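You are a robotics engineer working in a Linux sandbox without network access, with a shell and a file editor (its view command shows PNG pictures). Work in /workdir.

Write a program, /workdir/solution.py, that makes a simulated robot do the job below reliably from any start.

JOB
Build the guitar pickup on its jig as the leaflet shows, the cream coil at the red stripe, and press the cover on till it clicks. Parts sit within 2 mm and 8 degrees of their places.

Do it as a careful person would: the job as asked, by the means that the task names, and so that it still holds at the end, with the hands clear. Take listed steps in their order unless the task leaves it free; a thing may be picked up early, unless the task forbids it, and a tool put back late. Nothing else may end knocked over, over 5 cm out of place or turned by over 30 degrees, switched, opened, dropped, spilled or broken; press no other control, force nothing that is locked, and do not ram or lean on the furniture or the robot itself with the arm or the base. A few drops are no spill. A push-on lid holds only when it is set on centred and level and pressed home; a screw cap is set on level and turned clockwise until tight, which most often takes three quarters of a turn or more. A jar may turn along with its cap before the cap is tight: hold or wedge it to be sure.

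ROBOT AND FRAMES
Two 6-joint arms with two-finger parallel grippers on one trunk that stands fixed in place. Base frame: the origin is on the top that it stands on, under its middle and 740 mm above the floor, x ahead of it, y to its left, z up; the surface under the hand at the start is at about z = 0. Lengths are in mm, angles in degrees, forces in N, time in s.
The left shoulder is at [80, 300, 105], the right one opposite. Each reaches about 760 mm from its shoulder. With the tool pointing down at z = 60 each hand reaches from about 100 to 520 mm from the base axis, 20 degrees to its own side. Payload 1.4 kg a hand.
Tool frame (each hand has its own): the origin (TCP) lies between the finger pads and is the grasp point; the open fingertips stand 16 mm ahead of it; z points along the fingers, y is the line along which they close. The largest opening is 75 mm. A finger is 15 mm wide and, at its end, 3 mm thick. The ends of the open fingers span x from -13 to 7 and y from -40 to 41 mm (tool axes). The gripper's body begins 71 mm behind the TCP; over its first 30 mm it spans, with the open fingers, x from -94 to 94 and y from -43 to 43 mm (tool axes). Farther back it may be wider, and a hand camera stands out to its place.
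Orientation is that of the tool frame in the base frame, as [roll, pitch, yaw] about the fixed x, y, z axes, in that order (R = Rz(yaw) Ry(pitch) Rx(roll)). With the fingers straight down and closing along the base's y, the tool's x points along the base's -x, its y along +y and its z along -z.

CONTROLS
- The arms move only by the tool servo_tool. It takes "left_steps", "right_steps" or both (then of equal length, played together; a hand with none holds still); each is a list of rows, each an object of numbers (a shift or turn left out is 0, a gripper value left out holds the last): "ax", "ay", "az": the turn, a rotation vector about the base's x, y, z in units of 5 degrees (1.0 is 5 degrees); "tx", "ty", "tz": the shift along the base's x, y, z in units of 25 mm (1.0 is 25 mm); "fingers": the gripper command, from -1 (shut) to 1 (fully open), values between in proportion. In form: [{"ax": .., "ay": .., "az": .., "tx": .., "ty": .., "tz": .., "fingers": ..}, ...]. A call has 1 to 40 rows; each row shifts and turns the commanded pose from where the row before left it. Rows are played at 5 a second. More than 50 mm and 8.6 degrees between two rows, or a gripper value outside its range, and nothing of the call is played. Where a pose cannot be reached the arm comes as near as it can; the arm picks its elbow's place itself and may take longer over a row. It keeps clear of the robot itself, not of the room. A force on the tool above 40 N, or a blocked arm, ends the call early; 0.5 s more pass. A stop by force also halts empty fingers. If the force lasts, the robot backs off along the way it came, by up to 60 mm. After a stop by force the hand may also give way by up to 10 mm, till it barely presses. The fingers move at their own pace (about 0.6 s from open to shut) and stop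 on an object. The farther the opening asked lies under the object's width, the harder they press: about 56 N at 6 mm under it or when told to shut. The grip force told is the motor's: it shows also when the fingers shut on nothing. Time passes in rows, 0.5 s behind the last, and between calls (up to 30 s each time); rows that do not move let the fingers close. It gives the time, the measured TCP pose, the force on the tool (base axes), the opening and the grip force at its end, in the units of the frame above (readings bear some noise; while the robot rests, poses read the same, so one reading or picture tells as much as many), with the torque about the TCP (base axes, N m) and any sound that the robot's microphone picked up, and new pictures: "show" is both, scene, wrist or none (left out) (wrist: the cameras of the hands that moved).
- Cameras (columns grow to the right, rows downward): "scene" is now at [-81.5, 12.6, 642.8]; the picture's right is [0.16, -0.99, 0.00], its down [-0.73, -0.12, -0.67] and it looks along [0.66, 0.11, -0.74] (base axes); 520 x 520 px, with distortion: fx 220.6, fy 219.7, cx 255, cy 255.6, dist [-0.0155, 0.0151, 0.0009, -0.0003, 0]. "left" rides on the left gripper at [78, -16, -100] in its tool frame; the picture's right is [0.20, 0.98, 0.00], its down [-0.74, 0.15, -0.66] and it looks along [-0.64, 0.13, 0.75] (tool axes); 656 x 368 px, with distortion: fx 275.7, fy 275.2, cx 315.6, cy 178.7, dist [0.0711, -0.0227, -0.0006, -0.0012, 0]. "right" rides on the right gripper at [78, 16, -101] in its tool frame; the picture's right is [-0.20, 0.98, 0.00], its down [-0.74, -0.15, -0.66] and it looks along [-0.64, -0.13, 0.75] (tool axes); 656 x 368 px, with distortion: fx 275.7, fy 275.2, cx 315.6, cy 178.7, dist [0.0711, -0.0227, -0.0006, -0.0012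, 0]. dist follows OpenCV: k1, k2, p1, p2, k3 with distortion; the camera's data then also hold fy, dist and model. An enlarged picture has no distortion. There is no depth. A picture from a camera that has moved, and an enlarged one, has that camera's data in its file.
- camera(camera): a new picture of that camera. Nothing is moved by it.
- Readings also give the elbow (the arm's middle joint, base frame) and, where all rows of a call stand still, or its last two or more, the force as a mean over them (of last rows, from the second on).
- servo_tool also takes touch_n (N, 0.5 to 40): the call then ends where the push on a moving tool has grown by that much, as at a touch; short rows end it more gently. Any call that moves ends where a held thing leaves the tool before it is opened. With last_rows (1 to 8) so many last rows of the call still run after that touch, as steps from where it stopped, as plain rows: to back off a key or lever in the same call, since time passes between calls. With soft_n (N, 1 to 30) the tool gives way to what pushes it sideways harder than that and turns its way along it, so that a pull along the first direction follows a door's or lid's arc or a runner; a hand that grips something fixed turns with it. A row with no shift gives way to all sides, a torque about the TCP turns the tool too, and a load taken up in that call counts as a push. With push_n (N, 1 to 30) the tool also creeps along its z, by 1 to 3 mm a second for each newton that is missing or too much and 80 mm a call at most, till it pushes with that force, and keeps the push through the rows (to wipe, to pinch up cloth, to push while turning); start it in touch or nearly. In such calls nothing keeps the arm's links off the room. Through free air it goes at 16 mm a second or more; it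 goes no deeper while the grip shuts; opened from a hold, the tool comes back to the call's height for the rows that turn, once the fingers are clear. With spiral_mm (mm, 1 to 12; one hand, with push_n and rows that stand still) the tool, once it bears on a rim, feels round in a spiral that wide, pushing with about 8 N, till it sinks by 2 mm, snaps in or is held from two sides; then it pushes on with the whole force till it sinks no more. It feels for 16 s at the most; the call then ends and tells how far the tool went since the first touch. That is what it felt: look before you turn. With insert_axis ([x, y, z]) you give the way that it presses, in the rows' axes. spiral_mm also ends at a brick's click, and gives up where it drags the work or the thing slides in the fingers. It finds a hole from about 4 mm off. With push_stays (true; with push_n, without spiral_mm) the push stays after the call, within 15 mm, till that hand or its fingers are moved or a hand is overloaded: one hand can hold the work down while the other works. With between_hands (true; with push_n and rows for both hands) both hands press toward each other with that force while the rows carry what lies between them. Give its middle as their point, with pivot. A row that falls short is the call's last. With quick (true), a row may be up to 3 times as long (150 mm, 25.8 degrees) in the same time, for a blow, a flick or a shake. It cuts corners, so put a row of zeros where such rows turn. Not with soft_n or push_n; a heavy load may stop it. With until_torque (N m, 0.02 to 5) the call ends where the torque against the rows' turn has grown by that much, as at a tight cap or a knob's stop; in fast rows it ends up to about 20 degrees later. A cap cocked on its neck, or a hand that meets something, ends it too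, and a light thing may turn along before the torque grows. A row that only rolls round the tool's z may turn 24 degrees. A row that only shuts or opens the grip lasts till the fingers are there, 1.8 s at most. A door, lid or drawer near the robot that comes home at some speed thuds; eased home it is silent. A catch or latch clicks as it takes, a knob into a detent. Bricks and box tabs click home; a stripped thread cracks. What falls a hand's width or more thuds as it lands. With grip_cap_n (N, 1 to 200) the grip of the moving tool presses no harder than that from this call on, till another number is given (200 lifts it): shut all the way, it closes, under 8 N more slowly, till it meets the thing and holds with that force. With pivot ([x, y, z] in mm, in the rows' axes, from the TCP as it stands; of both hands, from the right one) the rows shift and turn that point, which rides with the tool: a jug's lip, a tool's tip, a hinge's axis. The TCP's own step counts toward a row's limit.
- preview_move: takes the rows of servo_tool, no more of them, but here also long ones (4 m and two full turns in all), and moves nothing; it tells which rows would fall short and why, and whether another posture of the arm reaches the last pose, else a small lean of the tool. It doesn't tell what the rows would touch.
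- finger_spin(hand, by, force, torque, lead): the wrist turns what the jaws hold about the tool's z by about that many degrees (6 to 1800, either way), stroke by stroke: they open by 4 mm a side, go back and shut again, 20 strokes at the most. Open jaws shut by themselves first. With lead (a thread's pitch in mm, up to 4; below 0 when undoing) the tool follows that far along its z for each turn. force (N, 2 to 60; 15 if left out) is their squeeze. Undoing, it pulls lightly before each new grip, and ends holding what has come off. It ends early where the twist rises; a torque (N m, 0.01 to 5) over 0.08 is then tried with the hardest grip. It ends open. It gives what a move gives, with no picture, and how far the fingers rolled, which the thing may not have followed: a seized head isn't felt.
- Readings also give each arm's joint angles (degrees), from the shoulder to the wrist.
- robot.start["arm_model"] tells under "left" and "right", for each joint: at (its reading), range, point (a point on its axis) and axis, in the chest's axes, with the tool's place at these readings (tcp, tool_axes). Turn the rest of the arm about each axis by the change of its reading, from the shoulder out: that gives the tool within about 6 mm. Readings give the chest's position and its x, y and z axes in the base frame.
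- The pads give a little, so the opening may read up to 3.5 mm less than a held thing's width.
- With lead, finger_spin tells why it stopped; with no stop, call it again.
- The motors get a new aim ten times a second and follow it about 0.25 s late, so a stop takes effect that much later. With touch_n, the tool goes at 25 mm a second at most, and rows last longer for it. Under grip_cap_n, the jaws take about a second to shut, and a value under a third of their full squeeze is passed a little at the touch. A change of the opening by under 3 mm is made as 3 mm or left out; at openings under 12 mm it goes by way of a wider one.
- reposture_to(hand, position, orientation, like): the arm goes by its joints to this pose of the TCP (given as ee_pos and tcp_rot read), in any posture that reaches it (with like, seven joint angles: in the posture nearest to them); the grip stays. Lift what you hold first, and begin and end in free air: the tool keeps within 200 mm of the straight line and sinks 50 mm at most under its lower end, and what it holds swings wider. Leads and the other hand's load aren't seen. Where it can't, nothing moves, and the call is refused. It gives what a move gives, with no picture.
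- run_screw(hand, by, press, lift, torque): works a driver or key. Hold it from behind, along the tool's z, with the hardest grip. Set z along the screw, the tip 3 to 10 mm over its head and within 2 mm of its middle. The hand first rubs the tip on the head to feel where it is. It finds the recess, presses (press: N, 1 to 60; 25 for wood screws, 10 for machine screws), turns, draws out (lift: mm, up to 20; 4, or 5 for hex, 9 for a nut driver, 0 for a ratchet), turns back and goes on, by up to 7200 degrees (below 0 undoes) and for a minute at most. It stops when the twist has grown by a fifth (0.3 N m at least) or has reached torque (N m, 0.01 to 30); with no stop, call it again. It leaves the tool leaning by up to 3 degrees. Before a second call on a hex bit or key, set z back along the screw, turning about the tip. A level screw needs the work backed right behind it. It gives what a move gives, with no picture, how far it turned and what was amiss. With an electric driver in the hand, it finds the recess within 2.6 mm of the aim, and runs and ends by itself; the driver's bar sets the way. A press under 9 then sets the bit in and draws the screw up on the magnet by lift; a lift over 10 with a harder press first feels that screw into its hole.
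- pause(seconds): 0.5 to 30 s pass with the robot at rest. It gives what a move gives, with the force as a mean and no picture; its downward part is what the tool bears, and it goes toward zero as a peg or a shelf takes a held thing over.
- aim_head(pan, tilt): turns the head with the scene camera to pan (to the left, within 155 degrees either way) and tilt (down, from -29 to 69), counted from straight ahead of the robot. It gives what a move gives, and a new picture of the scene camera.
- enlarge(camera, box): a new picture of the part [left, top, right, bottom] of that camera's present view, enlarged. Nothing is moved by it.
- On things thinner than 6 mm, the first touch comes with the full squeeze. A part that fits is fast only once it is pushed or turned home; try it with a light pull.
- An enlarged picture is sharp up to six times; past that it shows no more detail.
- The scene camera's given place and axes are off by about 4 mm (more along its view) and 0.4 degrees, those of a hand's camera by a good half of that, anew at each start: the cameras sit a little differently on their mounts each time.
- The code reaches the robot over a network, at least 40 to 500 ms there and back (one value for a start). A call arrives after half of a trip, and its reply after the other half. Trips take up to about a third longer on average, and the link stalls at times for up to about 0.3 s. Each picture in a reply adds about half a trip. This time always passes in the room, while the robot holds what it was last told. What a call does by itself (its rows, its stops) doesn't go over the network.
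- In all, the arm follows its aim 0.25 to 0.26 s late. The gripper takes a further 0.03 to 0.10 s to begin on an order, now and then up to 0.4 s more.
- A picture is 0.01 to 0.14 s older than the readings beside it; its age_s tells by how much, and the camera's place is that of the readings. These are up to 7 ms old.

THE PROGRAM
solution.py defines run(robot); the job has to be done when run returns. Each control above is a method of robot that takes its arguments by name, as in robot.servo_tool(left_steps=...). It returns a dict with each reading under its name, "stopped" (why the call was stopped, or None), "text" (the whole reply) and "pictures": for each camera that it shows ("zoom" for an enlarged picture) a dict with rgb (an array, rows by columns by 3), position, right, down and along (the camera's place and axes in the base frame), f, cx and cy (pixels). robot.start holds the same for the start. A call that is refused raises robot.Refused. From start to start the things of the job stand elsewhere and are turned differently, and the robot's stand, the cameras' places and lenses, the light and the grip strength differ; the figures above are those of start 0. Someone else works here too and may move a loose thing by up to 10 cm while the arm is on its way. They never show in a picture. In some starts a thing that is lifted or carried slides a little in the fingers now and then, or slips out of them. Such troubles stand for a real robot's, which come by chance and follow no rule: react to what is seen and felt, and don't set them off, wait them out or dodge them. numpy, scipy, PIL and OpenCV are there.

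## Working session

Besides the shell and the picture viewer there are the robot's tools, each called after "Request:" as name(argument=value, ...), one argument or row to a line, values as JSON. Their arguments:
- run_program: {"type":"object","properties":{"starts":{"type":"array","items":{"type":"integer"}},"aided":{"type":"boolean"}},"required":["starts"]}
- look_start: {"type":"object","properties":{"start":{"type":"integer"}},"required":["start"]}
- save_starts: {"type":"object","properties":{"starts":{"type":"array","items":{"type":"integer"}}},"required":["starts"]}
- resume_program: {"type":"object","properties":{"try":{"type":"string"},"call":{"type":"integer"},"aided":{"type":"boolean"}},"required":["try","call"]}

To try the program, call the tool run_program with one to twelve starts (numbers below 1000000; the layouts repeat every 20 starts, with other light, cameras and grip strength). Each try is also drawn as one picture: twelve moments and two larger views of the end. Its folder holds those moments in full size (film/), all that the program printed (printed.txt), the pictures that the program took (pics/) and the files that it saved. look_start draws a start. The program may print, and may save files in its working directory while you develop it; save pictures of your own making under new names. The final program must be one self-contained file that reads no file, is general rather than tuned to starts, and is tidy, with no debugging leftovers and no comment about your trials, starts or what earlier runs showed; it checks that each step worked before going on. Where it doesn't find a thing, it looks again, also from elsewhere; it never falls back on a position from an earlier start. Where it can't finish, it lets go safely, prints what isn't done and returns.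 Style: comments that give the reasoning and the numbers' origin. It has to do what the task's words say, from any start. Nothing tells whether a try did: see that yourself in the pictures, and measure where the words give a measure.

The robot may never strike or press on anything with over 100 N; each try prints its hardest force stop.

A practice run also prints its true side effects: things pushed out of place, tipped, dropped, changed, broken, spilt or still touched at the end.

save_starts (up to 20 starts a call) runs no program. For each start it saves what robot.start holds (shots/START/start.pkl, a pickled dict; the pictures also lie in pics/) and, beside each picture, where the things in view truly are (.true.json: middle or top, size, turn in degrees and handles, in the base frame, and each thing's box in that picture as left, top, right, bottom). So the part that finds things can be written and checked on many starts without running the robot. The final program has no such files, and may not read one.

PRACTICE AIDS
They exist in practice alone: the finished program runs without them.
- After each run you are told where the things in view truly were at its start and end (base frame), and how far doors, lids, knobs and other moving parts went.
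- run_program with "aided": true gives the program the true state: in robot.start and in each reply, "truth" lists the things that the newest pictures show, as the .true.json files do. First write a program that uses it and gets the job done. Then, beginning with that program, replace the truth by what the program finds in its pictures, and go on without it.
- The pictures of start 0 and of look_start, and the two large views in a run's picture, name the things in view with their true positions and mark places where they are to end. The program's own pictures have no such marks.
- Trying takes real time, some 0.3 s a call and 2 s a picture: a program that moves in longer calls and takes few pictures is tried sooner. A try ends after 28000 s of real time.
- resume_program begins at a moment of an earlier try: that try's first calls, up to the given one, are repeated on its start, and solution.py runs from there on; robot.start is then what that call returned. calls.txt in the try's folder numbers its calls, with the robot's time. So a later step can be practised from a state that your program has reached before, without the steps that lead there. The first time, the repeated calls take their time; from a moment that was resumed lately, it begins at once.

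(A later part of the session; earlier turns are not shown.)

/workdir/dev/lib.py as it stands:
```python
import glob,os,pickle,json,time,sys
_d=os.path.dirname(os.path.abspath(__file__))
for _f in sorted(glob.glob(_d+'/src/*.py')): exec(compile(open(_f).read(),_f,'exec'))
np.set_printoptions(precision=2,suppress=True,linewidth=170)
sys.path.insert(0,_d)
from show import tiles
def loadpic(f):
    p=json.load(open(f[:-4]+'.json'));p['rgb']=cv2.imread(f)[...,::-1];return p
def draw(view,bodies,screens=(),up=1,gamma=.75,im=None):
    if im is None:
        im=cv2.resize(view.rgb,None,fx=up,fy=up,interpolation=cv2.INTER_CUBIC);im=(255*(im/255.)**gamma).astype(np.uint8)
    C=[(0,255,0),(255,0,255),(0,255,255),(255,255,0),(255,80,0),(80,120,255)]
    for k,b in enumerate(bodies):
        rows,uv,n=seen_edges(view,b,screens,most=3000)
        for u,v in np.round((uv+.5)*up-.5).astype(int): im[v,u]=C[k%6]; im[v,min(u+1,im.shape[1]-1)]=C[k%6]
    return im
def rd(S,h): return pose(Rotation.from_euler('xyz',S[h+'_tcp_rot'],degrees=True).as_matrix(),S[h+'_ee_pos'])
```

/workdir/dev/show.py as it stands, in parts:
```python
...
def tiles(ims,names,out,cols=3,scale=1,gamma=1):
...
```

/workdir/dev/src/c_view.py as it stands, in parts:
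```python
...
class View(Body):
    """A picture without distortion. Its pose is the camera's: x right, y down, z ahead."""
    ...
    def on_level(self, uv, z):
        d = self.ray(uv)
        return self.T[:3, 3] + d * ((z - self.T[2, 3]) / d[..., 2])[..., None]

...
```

View /workdir/start0/pics/000_scene.png

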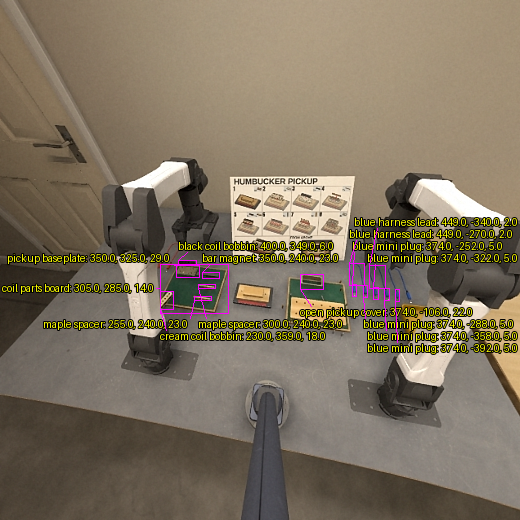

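```bash
cd /workdir; ls runs; cat dev/show.py; cat solution.py | head -60; ls shots/0 shots/0/pics; python3 -c "
import json
t=json.load(open('shots/0/pics/000_scene.true.json'))
print(json.dumps(t)[:2500])
"
```

```text
002_start0
003_start0
003_start1
003_start2
003_start3
003_start4
003_start5
003_start6
003_start7
003_start8
003_start9
004_start10
004_start11
004_start12
004_start13
004_start14
004_start15
004_start16
004_start17
004_start18
004_start19
005_start0
006_start0
006_start21
007_start0
007_start21
008_start0
008_start21
009_start0
009_start21
010_start3
010_start6
011_start3
011_start6
012_start0
012_start6
013_start21
013_start6
014_start21
014_start6
import pickle,sys,numpy as np,cv2
def tiles(ims,names,out,cols=3,scale=1,gamma=1):
    ims=[cv2.resize(i,None,fx=scale,fy=scale,interpolation=cv2.INTER_AREA if scale<1 else cv2.INTER_CUBIC) for i in ims]
    h=max(i.shape[0] for i in ims);w=max(i.shape[1] for i in ims)
    o=np.zeros((h*((len(ims)+cols-1)//cols),w*cols,3),np.uint8)
    for k,i in enumerate(ims):
        i=(255*(i/255.)**gamma).astype(np.uint8).copy()
        if names: cv2.putText(i,str(names[k]),(3,12),0,.42,(255,255,0),1)
        o[k//cols*h:k//cols*h+i.shape[0],k%cols*w:k%cols*w+i.shape[1]]=i
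    cv2.imwrite(out,o[...,::-1])
if __name__=='__main__':
    D=[d for d in pickle.load(open(sys.argv[1],'rb')) if 'pic' in d and any(d['name'].startswith(k) for k in sys.argv[2].split(','))]
    tiles([d['pic']['rgb'] for d in D],[d['name'] for d in D],sys.argv[3],int(sys.argv[4]),float(sys.argv[5]),float(sys.argv[6]) if len(sys.argv)>6 else 1)
import sys; sys.path.insert(0,'/workdir/dev')
from lib import *
def run(robot):
    log=[];rng=np.random.default_rng(1)
    for h,s,P in (('left',-1,[300,-100,100]),('right',1,[300,-120,100])):
        a=Arm(robot,h);home=a.q.copy();T=nudged(a.T,np.r_[0,0,3,0,0,0])
        a.note(robot.reposture_to(hand=h,position=list(T[:3,3]),orientation=list(Rotation.from_matrix(T[:3,:3]).as_euler('xyz',degrees=True))));a.aim=a.solve(T,a.q)
        q=a.posture(pose(tool_down(s*90,20 if s<0 else 0),P));a.play(a.steps(a.aim,q),opening=10)
        for k in range(130):
            q0=a.q.copy();n=1+(k%3==2)
            A=rng.uniform(.6,3,6)*np.array([1,1.4,1,1,1,1])*(rng.random(6)<.5)*np.where(rng.random(6)<.5+.4*np.clip(q-q0,-1,1),1,-1)
            back=q0+np.sign(A)*np.clip(abs(A)-np.array([1,2,1,1,1,1]),0,9)*(.4 if n==1 else .8)
            r=a.play([q0+A]*n+[back])
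            log.append(dict(h=h,n=n,A=A,m=a.q-q0,lag=a.aim-a.q,J=a.J.copy(),F=np.r_[r[h+'_force'],r[h+'_moment']]))
        a.play(a.steps(a.aim,home))
    pickle.dump(log,open('log.pkl','wb'))
shots/0:
pics
start.pkl

shots/0/pics:
000_left.json
000_left.png
000_left.true.json
000_right.json
000_right.png
000_right.true.json
000_scene.json
000_scene.png
000_scene.true.json
{"time_s": 0.0, "things": [{"name": "pickup baseplate", "centre": [350.0, 325.0, 29.0], "size": [86.0, 36.0, 21.0], "yaw": -90.0, "tilt": 0, "foot_top_z": [18.0, 40.0], "box": [176, 265, 199, 277]}, {"name": "bar magnet", "centre": [350.0, 240.0, 23.0], "size": [58.0, 12.0, 6.0], "yaw": -90.0, "tilt": 0, "foot_top_z": [20.0, 26.0], "box": [202, 272, 219, 278]}, {"name": "maple spacer", "centre": [300.0, 240.0, 23.0], "size": [56.0, 4.0, 6.0], "yaw": -90.0, "tilt": 0, "foot_top_z": [20.0, 26.0], "box": [198, 284, 215, 288]}, {"name": "maple spacer", "centre": [255.0, 240.0, 23.0], "size": [56.0, 4.0, 6.0], "yaw": -90.0, "tilt": 0, "foot_top_z": [20.0, 26.0], "box": [194, 296, 211, 300]}, {"name": "cream coil bobbin", "centre": [230.0, 359.0, 18.0], "size": [67.0, 17.0, 11.0], "yaw": -18.0, "tilt": 0, "foot_top_z": [12.0, 23.0], "box": [160, 291, 173, 309]}, {"name": "black coil bobbin", "centre": [400.0, 349.0, 6.0], "size": [67.0, 17.0, 11.0], "yaw": -90.0, "tilt": 0, "foot_top_z": [0.0, 11.0], "box": [178, 260, 196, 265]}, {"name": "gold pole piece", "centre": [397.0, -208.0, 9.0], "size": [5.0, 5.0, 18.0], "yaw": -20.0, "tilt": 0, "foot_top_z": [0.0, 18.0]}, {"name": "open pickup cover", "centre": [374.0, -106.0, 22.0], "size": [71.0, 39.0, 20.0], "yaw": -91.0, "tilt": 0, "foot_top_z": [12.0, 32.0], "box": [300, 274, 323, 289]}, {"name": "blue mini plug", "centre": [374.0, -288.0, 5.0], "size": [9.0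, 9.0, 46.0], "yaw": 90.0, "tilt": 90, "foot_top_z": [0.0, 9.0], "box": [363, 285, 367, 297]}, {"name": "blue mini plug", "centre": [374.0, -322.0, 5.0], "size": [9.0, 9.0, 46.0], "yaw": 90.0, "tilt": 90, "foot_top_z": [0.0, 9.0], "box": [373, 287, 378, 299]}, {"name": "blue mini plug", "centre": [374.0, -252.0, 5.0], "size": [9.0, 9.0, 46.0], "yaw": 90.0, "tilt": 90, "foot_top_z": [0.0, 9.0], "box": [352, 284, 356, 296]}, {"name": "blue harness lead", "centre": [449.0, -270.0, 2.0], "corners": [[395.0, -252.0, 5.0], [395.0, -288.0, 5.0], [491.0, -283.0, 2.0], [492.0, -255.0, 2.0]], "top_z": 5.0, "box": [349, 263, 364, 285]}, {"name": "blue mini plug", "centre": [374.0, -358.0, 5.0], "size": [9.0, 9.0, 46.0], "yaw": 90.0, "tilt": 90, "foot_top_z": [0.0, 9.0], "box": [384, 288, 389, 300]}, {"name": "blue harness lead", "centre": [449.0, -340.0, 2.0], "corners": [[395.0, -322.0, 5.0], [395.0, -358.0, 5.0], [491.0, -353.0, 2.0], [492.0, -325.0, 2.0]], "top_z": 5.0, "box": [369, 265, 385, 288]}, {"name": "coil parts board", "centre": [305.0, 285.0, 14.0], "size": 
```

```bash
cd /workdir; ls runs/002_start0/pics runs/012_start0/pics runs/003_start0 runs/003_start0/pics; python3 - <<'E'
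import sys; sys.path.insert(0,'dev')
from lib import *
fs=sorted(glob.glob('runs/002_start0/pics/00[678]*.png'))
tiles([loadpic(f)['rgb'] for f in fs],[f[-12:] for f in fs],'/tmp/a.png',3,1)
E
```

```text
runs/002_start0/pics:
000_left.json
000_left.png
000_right.json
000_right.png
000_scene.json
000_scene.png
001_zoom.json
001_zoom.png
002_zoom.json
002_zoom.png
003_zoom.json
003_zoom.png
004_zoom.json
004_zoom.png
005_zoom.json
005_zoom.png
006_zoom.json
006_zoom.png
007_zoom.json
007_zoom.png
008_zoom.json
008_zoom.png

runs/003_start0:
calls.txt
film
film.png
pics
printed.txt
solution.py
truth.json

runs/003_start0/pics:
000_left.json
000_left.png
000_right.json
000_right.png
000_scene.json
000_scene.png
001_scene.json
001_scene.png
002_zoom.json
002_zoom.png
003_zoom.json
003_zoom.png
004_zoom.json
004_zoom.png
005_zoom.json
005_zoom.png
006_zoom.json
006_zoom.png
007_zoom.json
007_zoom.png
008_zoom.json
008_zoom.png
009_zoom.json
009_zoom.png

runs/012_start0/pics:
000_left.json
000_left.png
000_right.json
000_right.png
000_scene.json
000_scene.png
001_zoom.json
001_zoom.png
004_zoom.json
004_zoom.png
005_zoom.json
005_zoom.png
007_zoom.json
007_zoom.png
008_zoom.json
008_zoom.png
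011_zoom.json
011_zoom.png
013_zoom.json
013_zoom.png
015_zoom.json
015_zoom.png
017_zoom.json
017_zoom.png
020_zoom.json
020_zoom.png
022_zoom.json
022_zoom.png
024_zoom.json
024_zoom.png
026_zoom.json
026_zoom.png
029_zoom.json
029_zoom.png
031_zoom.json
031_zoom.png
033_zoom.json
033_zoom.png
035_zoom.json
035_zoom.png
038_zoom.json
038_zoom.png
040_zoom.json
040_zoom.png
042_zoom.json
042_zoom.png
044_zoom.json
044_zoom.png
047_zoom.json
047_zoom.png
048_zoom.json
048_zoom.png
050_zoom.json
050_zoom.png
051_zoom.json
051_zoom.png
053_zoom.json
053_zoom.png
056_zoom.json
056_zoom.png
058_zoom.json
058_zoom.png
060_zoom.json
060_zoom.png
062_zoom.json
062_zoom.png
064_zoom.json
064_zoom.png
067_zoom.json
067_zoom.png
069_zoom.json
069_zoom.png
071_zoom.json
071_zoom.png
073_zoom.json
073_zoom.png
076_zoom.json
076_zoom.png
078_zoom.json
078_zoom.png
080_zoom.json
080_zoom.png
082_zoom.json
082_zoom.png
085_zoom.json
085_zoom.png
087_zoom.json
087_zoom.png
090_zoom.json
090_zoom.png
```

View /tmp/a.png

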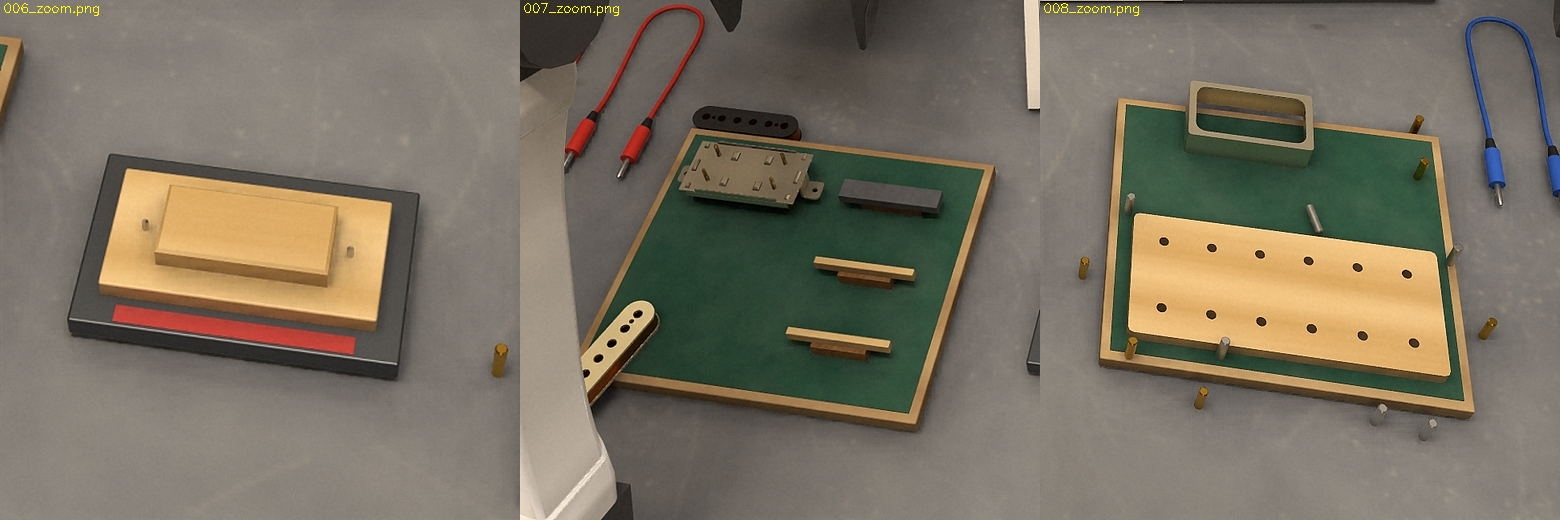

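```bash
cd /workdir; cat runs/003_start0/solution.py; python3 - <<'E'
import json
t=json.load(open('runs/003_start0/truth.json'))
print(type(t),len(t))
for x in (t if isinstance(t,list) else t.values()): print(x if not isinstance(x,dict) else {k:x[k] for k in x if k in('name','centre','yaw','tilt')})
E
cat runs/012_start0/solution.py
```

```text
import json, numpy as np
def proj(p,X):
    d=np.array(X,float)-p["position"]
    return np.array([p["cx"]+p["f"]*d@p["right"]/(d@p["along"]),p["cy"]+p["f"]*d@p["down"]/(d@p["along"])])
def run(robot):
    T={}
    def add(r):
        for t in r.get("truth") or []:
            T[(t["name"],str(t.get("centre")))]=t
    add(robot.start)
    r=robot.aim_head(pan=0,tilt=55); add(r)
    p=r["pictures"]["scene"]
    for X,h in (([310,290,10],170),([300,80,10],100),([300,-130,10],150),([350,-70,10],70),([350,-190,10],70),([240,-70,10],70),([240,-190,10],70),([560,40,100],220)):
        c=proj(p,X); s=h*p["f"]/720
        r=robot.enlarge(camera="scene",box=[int(c[0]-s),int(c[1]-s),int(c[0]+s),int(c[1]+s)]); add(r)
    json.dump(list(T.values()),open("truth.json","w"))
<class 'list'> 27
{'name': 'pickup baseplate', 'centre': [350.0, 325.0, 29.0], 'yaw': -90.0, 'tilt': 0}
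{'name': 'bar magnet', 'centre': [350.0, 240.0, 23.0], 'yaw': -90.0, 'tilt': 0}
{'name': 'maple spacer', 'centre': [300.0, 240.0, 23.0], 'yaw': -90.0, 'tilt': 0}
{'name': 'maple spacer', 'centre': [255.0, 240.0, 23.0], 'yaw': -90.0, 'tilt': 0}
{'name': 'cream coil bobbin', 'centre': [230.0, 359.0, 18.0], 'yaw': -18.0, 'tilt': 0}
{'name': 'black coil bobbin', 'centre': [400.0, 349.0, 6.0], 'yaw': -90.0, 'tilt': 0}
{'name': 'gold pole piece', 'centre': [397.0, -208.0, 9.0], 'yaw': -20.0, 'tilt': 0}
{'name': 'open pickup cover', 'centre': [374.0, -106.0, 22.0], 'yaw': -91.0, 'tilt': 0}
{'name': 'blue mini plug', 'centre': [374.0, -288.0, 5.0], 'yaw': 90.0, 'tilt': 90}
{'name': 'blue mini plug', 'centre': [374.0, -322.0, 5.0], 'yaw': 90.0, 'tilt': 90}
{'name': 'blue mini plug', 'centre': [374.0, -252.0, 5.0], 'yaw': 90.0, 'tilt': 90}
{'name': 'blue harness lead', 'centre': [449.0, -270.0, 2.0]}
{'name': 'blue mini plug', 'centre': [374.0, -358.0, 5.0], 'yaw': 90.0, 'tilt': 90}
{'name': 'blue harness lead', 'centre': [449.0, -340.0, 2.0]}
{'name': 'coil parts board', 'centre': [305.0, 285.0, 14.0], 'yaw': -90.0, 'tilt': 0}
{'name': 'blue mini plug', 'centre': [374.0, -392.0, 5.0], 'yaw': 90.0, 'tilt': 90}
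{'name': 'gold pole piece', 'centre': [272.0, -18.0, 9.0], 'yaw': 63.0, 'tilt': 0}
{'name': 'silver pole piece', 'centre': [309.0, -40.0, 21.0], 'yaw': -37.0, 'tilt': 0}
{'name': 'silver pole piece', 'centre': [208.0, -196.0, 9.0], 'yaw': -72.0, 'tilt': 0}
{'name': 'silver pole piece', 'centre': [212.0, -172.0, 9.0], 'yaw': -104.0, 'tilt': 0}
{'name': 'silver pole piece', 'centre': [319.0, -144.0, 14.0], 'yaw': 107.0, 'tilt': 90}
{'name': 'silver pole piece', 'centre': [230.0, -92.0, 21.0], 'yaw': -75.0, 'tilt': 0}
{'name': 'silver pole piece', 'centre': [304.0, -216.0, 21.0], 'yaw': 80.0, 'tilt': 0}
{'name': 'gold pole piece', 'centre': [207.0, -83.0, 9.0], 'yaw': 9.0, 'tilt': 0}
{'name': 'gold pole piece', 'centre': [358.0, -204.0, 21.0], 'yaw': -146.0, 'tilt': 0}
{'name': 'gold pole piece', 'centre': [223.0, -45.0, 21.0], 'yaw': 30.0, 'tilt': 0}
{'name': 'gold pole piece', 'centre': [269.0, -233.0, 9.0], 'yaw': 76.0, 'tilt': 0}
import sys; sys.path.insert(0,'/workdir/dev')
from lib import *
def go(a,T,**k):
    q=a.posture(T);return a.play(a.steps(a.aim,q-a.bias),**k)
def calib(a):
    v=a.picture(np.array([[x,y,z] for x in(-25,6) for y in(-48,48) for z in (-15,20)]));cam=Body(a.mount);v.carrier=cam;v.link=np.eye(4);F=a.fingers();best=None
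    for dx,dy in itertools.product((-3,0,3),(-3,0,3)):
        cam.T=nudged(a.told_mount,np.r_[dx,dy,0,0,0,0]);f=Fit({cam:spread(3,.25)},[(v,b,()) for b in F],(16,10,6,4,3,2),{cam:a.told_mount});q=f.share[F[0]]+f.share[F[1]]
        if best is None or q>best[0]:best=(q,cam.T)
    a.mount=best[1];return best[0],offset(a.mount,a.told_mount)
def see(a,jig,wide):
    for k in range(2 if wide else 1):
        v=a.picture(None if wide and not k else carry(inv(a.T)@jig.T,rect(110,56,25)))
        if wide:
            rows,uv,n=seen_edges(v,jig);sh,q=best_shift(v,uv,n,jig.shape.edges[rows,12],25,1 if not k else 2)
            a.T=nudged(a.T,np.r_[jig.p-slid(v,jig.T,sh)[:3,3],0,0,0])
        for r in ((8,6,4,3),(3,2,2)):
            scr=[(Body(a.T@b.T,b.shape),.5) for b in a.fingers()]
            f=Fit({a:spread(5,3)},[(v,jig,scr)],r)
        a.bias=a.solve(a.T,a.q+a.bias)-a.q
    return v,f
def run(robot):
    log=[];out=open('log.txt','w')
    def P(*a):print(*a,file=out,flush=True)
    T={t['name']:t for t in robot.start['truth']};bp=np.array(T['pickup baseplate']['centre'])
    jy={325:80,125:-120}[int(bp[1])];jig=Body(at(300,jy,0,-90),jig_shape());rng=np.random.default_rng(0)
    for h in ('left','right'):
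        a=Arm(robot,h);P(h,calib(a));home=a.q.copy()
        r=robot.reposture_to(hand=h,position=list(a.p+[0,0,3]),orientation=list(Rotation.from_matrix(a.T[:3,:3]).as_euler('xyz',degrees=True)));a.aim=a.solve(nudged(a.T,np.r_[0,0,3,0,0,0]),a.q);a.note(r);P('rep',r['t'],a.q-a.aim,a.force)
        s=-1 if h=='left' else 1
        for yaw,z in ((0,90),(0,62),(s*45,62),(s*90,62)):
            go(a,pose(tool_down(yaw),[300,jy,z]),opening=10)
            v,f=see(a,jig,True);P(yaw,z,'bias',a.bias,'lag',a.q-a.aim,round(f.share[jig],2),round(f.count[jig]),np.sqrt(np.diag(f.cov[a])))
            if z>80 or abs(yaw)==45: continue
            for k in range(8):
                j=k%6 if k<6 else k-5
                for sg in (1,-1):
                    q0=a.q.copy();A=np.zeros(6);A[j]=sg*(1.6 if j!=1 else 2.2)*(1 if k<6 else .8);T0=a.T.copy()
                    a.play([q0+A,q0]);Tr=a.T.copy();b0=a.bias.copy();v,f=see(a,jig,False)
                    P(j,sg,'dq',a.q-q0,'dbias',a.bias-b0,'unread',offset(a.T,Tr),round(f.share[jig],2))
        cv2.imwrite(f'{h}.png',draw(v,[jig])[...,::-1])
        a.play(a.steps(a.aim,home))
```

```bash
cd /workdir; python3 - <<'E'
import sys; sys.path.insert(0,'dev')
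from lib import *
fs=sorted(glob.glob('runs/003_start1/pics/00[1-9]*.png'))
tiles([loadpic(f)['rgb'] for f in fs],[f[-12:] for f in fs],'/tmp/a.png',3,.9)
S=pickle.load(open('shots/0/start.pkl','rb'));print(S.keys());print(S['text'][:1500]);print({k:v for k,v in S['pictures']['scene'].items() if k!='rgb'})
E
```

```text
dict_keys(['stopped', 'text', 't', 'left_ee_pos', 'left_tcp_rot', 'left_force', 'left_moment', 'left_grip_width', 'left_finger_force', 'left_joint angles', 'left_elbow', 'right_ee_pos', 'right_tcp_rot', 'right_force', 'right_moment', 'right_grip_width', 'right_finger_force', 'right_joint angles', 'right_elbow', 'chest position', 'chest axes', 'head pan, tilt', 'pictures', 'arm_model'])
t: 0.0
left_ee_pos: [397.6, 294.3, 115.7]
left_tcp_rot: [-179.4, -0.7, -179.8]
left_force: [0.0, -0.6, -0.4]
left_moment: [0.0, -0.01, 0.01]
left_grip_width: 75.1
left_finger_force: 0.0
left_joint angles: [0.6, 25.2, 0.0, 76.0, 79.5, 89.4, 0.8]
left_elbow: [191.8, 299.0, 344.1]
right_ee_pos: [398.0, -294.7, 122.7]
right_tcp_rot: [179.4, -1.0, 179.6]
right_force: [0.9, -0.7, 0.6]
right_moment: [-0.01, -0.03, -0.05]
right_grip_width: 75.1
right_finger_force: 0.1
right_joint angles: [0.5, 25.8, 0.0, 73.6, 81.7, 89.4, 0.9]
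right_elbow: [195.1, -298.8, 343.1]
chest position: [0.1, -0.1, 105.1]
chest axes: [[1.0, 0.0, 0.0], [0.0, 1.0, 0.0], [0.0, 0.0, 1.0]]
head pan, tilt: [9.1, 48.1]
{'position': array([-81.5,  12.6, 642.8]), 'right': array([ 0.16, -0.99,  0.  ]), 'down': array([-0.73, -0.12, -0.67]), 'along': array([ 0.66,  0.11, -0.74]), 'f': 220.6, 'cx': 255.0, 'cy': 255.6, 'fy': 219.7, 'dist': array([-0.02,  0.02,  0.  , -0.  ,  0.  ]), 'model': 'radial', 'age_s': 0.038}
```

View /tmp/a.png

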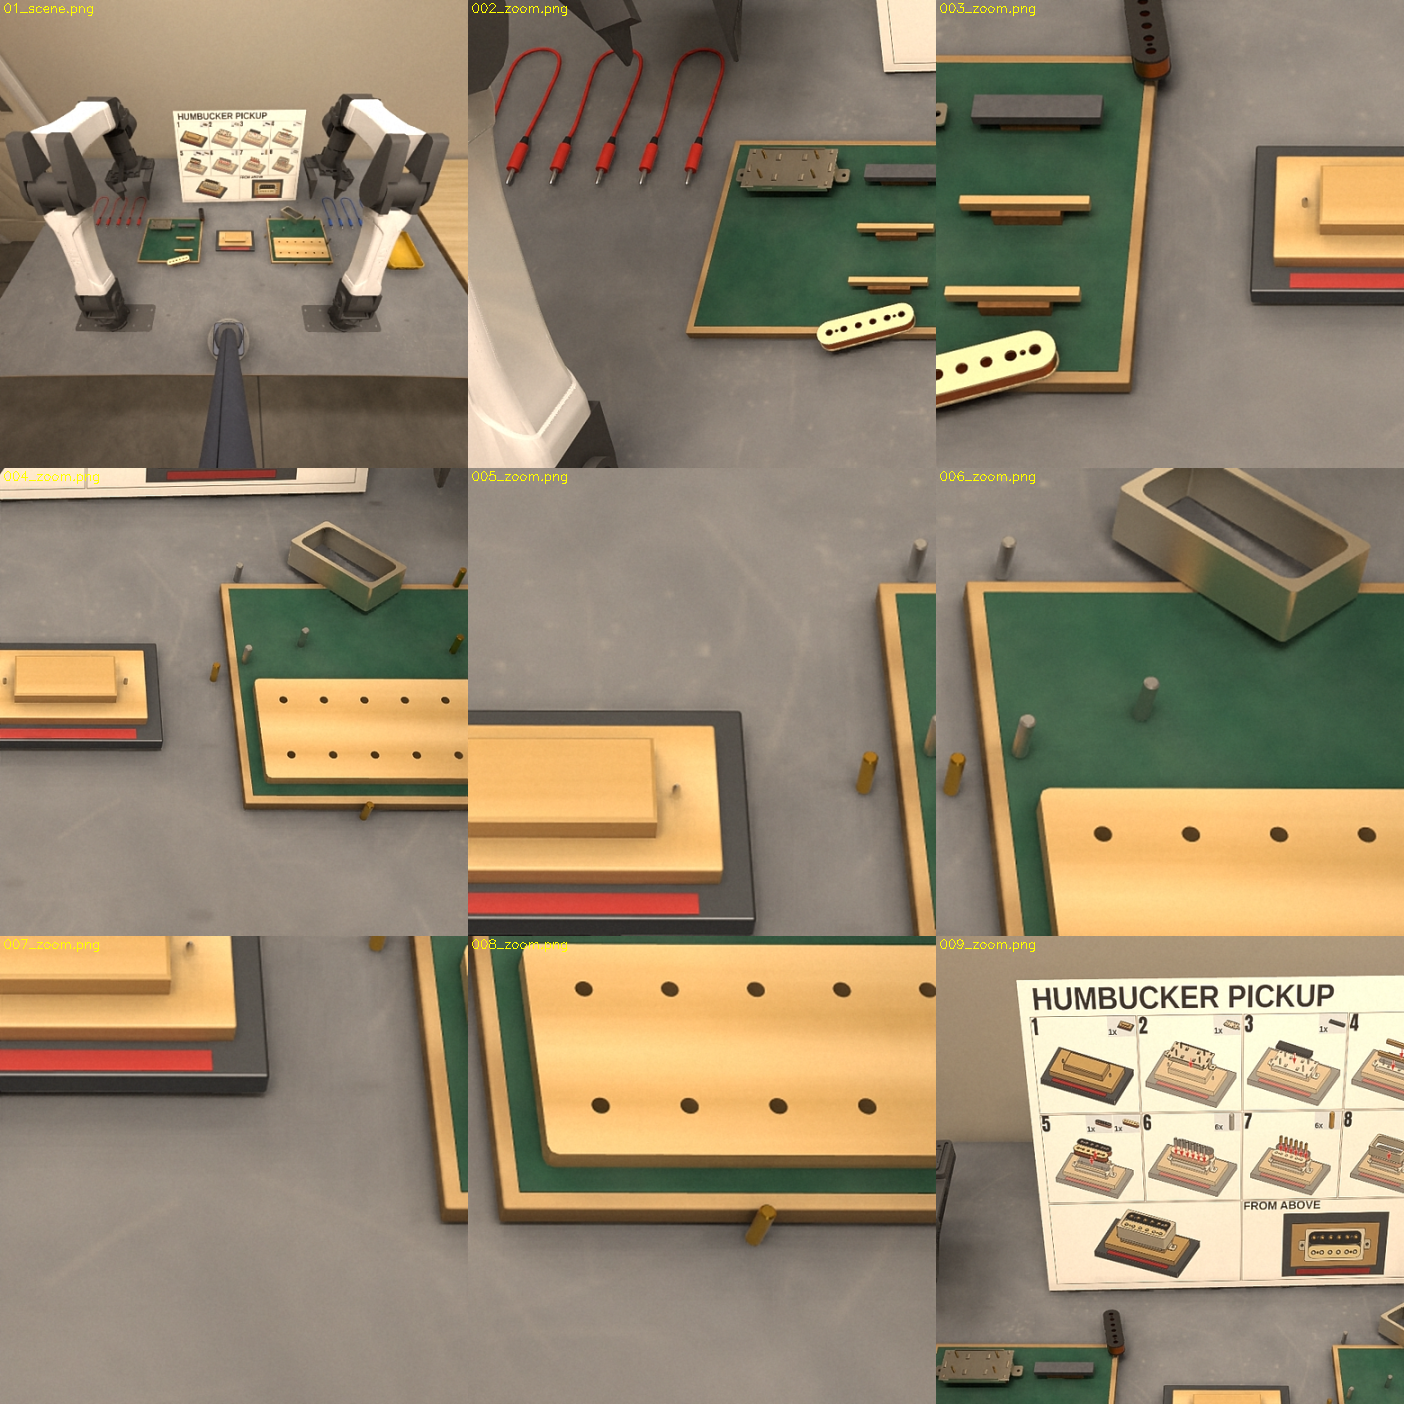

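```bash
cd /workdir; python3 - <<'E'
import json,glob,collections
N=collections.Counter()
for s in range(20):
    seen={}
    for f in glob.glob(f'shots/{s}/pics/*.true.json'):
        for t in json.load(open(f))['things']: seen[t['name'],str(t['centre'])]=t
    for f in glob.glob(f'runs/00[34]_start{s}/truth.json'):
        for t in json.load(open(f)): seen[t['name'],str(t['centre'])]=t
    for t in seen.values():
        N[t['name']]+=1
        if not any(k in t['name'] for k in ('pole p','plug','lead','bobbin','spacer','magnet','baseplate','cover','coil parts')): print(s,{k:t[k] for k in t if k!='box'})
print(N)
E
python3 - <<'E'
import pickle
S=pickle.load(open('/workdir/shots/0/start.pkl','rb'));print(S['arm_model']['right'])
E
```

```text
5 {'name': 'yellow scrap tray', 'centre': [215.0, -632.0, 13.0], 'size': [100.0, 130.0, 26.0], 'yaw': -90.0, 'tilt': 0, 'foot_top_z': [0.0, 26.0]}
Counter({'silver pole piece': 99, 'gold pole piece': 95, 'red mini plug': 43, 'maple spacer': 40, 'blue mini plug': 36, 'pickup baseplate': 20, 'bar magnet': 20, 'cream coil bobbin': 20, 'black coil bobbin': 20, 'open pickup cover': 20, 'blue harness lead': 16, 'red harness lead': 16, 'coil parts board': 6, 'yellow scrap tray': 1})
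{'at': [0.48, 25.78, 0.0, 73.57, 81.66, 89.39, 0.87], 'range': [[-148.0, 173.0], [-88.0, 118.0], [0.0, 0.0], [2.0, 175.0], [-88.0, 88.0], [2.0, 178.0], [-118.0, 118.0]], 'point': [[60.0, -300.0, -40.9], [80.0, -299.8, 0.0], [80.0, -299.8, 0.0], [194.8, -298.9, 237.8], [446.3, -296.8, 257.1], [484.5, -296.5, 182.5], [444.4, -296.4, 147.9]], 'axis': [[0.0, 0.0, 1.0], [-0.0083, 1.0, 0.0], [0.0, 0.0, 0.0], [-0.0083, 1.0, 0.0], [-0.0083, 1.0, 0.0], [-0.9998, -0.0083, 0.0177], [-0.0178, 0.0105, -0.9998]], 'slides': [False, False, False, False, False, False, False], 'tcp': [398.1, -294.8, 17.7], 'tool_axes': [[-0.9998, 0.0068, 0.0178], [0.007, 0.9999, 0.0104], [-0.0178, 0.0105, -0.9998]]}
```

```bash
cd /workdir; python3 - <<'E'
import sys; sys.path.insert(0,'dev')
from lib import *
ims=[]
for s in range(20):
    f=glob.glob(f'runs/00[34]_start{s}/pics/001_scene.png')[0]
    v=View(loadpic(f))
    g=v.rgb.min(2).astype(float)
    roi=np.zeros_like(g,bool);roi[60:290]=1
    t=0.8*np.percentile(g[100:240,150:380],95)
    m=cv2.morphologyEx(((g>t)&roi).astype(np.uint8),cv2.MORPH_CLOSE,np.ones((5,5)))
    n,lab=cv2.connectedComponents(m)
    k=np.bincount(lab[120:230,200:330].ravel())[1:].argmax()+1
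    c=cv2.convexHull(np.argwhere(lab==k)[:,::-1].astype(np.int32))
    P=cv2.approxPolyDP(c,6,True)[:,0]
    lo=P[np.argsort(-P[:,1])[:2]];hi=P[np.argsort(P[:,1])[:2]]
    lo=lo[np.argsort(lo[:,0])];hi=hi[np.argsort(hi[:,0])]
    L=v.on_level(lo,0)
    # top corners: same y as the foot
    d=v.ray(hi);H=v.p+d*((L[0,1]-L[1,1])/(d[0,1]-d[1,1]))
    print(s,len(P),L[:,:2].round().ravel(),H.round().ravel())
    im=v.rgb.copy();cv2.polylines(im,[P],True,(255,0,0));ims.append(im[80:400,60:460])
tiles(ims,list(range(20)),'/tmp/a.png',5,.9)
E
```

```text
0 4 [ 457.  184.  524. -233.] [ 621.  215.  252.  650. -203.  273.]
1 4 [ 492.  178.  516. -238.] [ 623.  178.  274.  625. -237.  275.]
2 4 [ 444.  214.  465. -212.] [ 597.  223.  266.  606. -203.  271.]
3 5 [ 474.   83.  501. -223.] [ 442.   71.  356.  453. -234.  363.]
4 4 [ 536.  197.  489. -221.] [ 662.  175.  271.  641. -243.  256.]
5 4 [ 452.    9.  416. -413.] [ 581.   -2.  274.  565. -424.  262.]
6 5 [ 466.   72.  515. -239.] [ 455.   73.  344.  477. -238.  359.]
7 4 [ 468.  158.  549. -262.] [ 641.  187.  246.  666. -233.  263.]
8 4 [ 530.  245.  487. -155.] [ 618.  244.  281.  608. -156.  273.]
9 4 [ 524.  200.  464. -217.] [ 655.  172.  271.  627. -245.  251.]
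10 4 [ 530.   97.  470. -226.] [ 561.   61.  316.  537. -263.  300.]
11 4 [ 498.  222.  490. -202.] [ 643.  221.  260.  644. -204.  260.]
12 4 [ 483.  227.  519. -124.] [517. 264. 311. 537. -87. 324.]
13 4 [ 470.  218.  528. -133.] [534. 258. 301. 556. -92. 316.]
14 5 [ 486.  147.  496. -228.] [ 550.  134.  304.  557. -241.  309.]
15 4 [ 480.  218.  515. -204.] [ 632.  232.  265.  644. -191.  273.]
16 4 [ 458.   84.  440. -250.] [ 551.   68.  294.  540. -266.  286.]
17 4 [ 402.   84.  471. -224.] [ 414.   88.  341.  440. -221.  359.]
18 4 [ 518.  187.  479. -234.] [ 649.  167.  274.  631. -254.  261.]
19 4 [ 474.    8.  497. -227.] [ 432.    9.  364.  434. -225.  365.]
```

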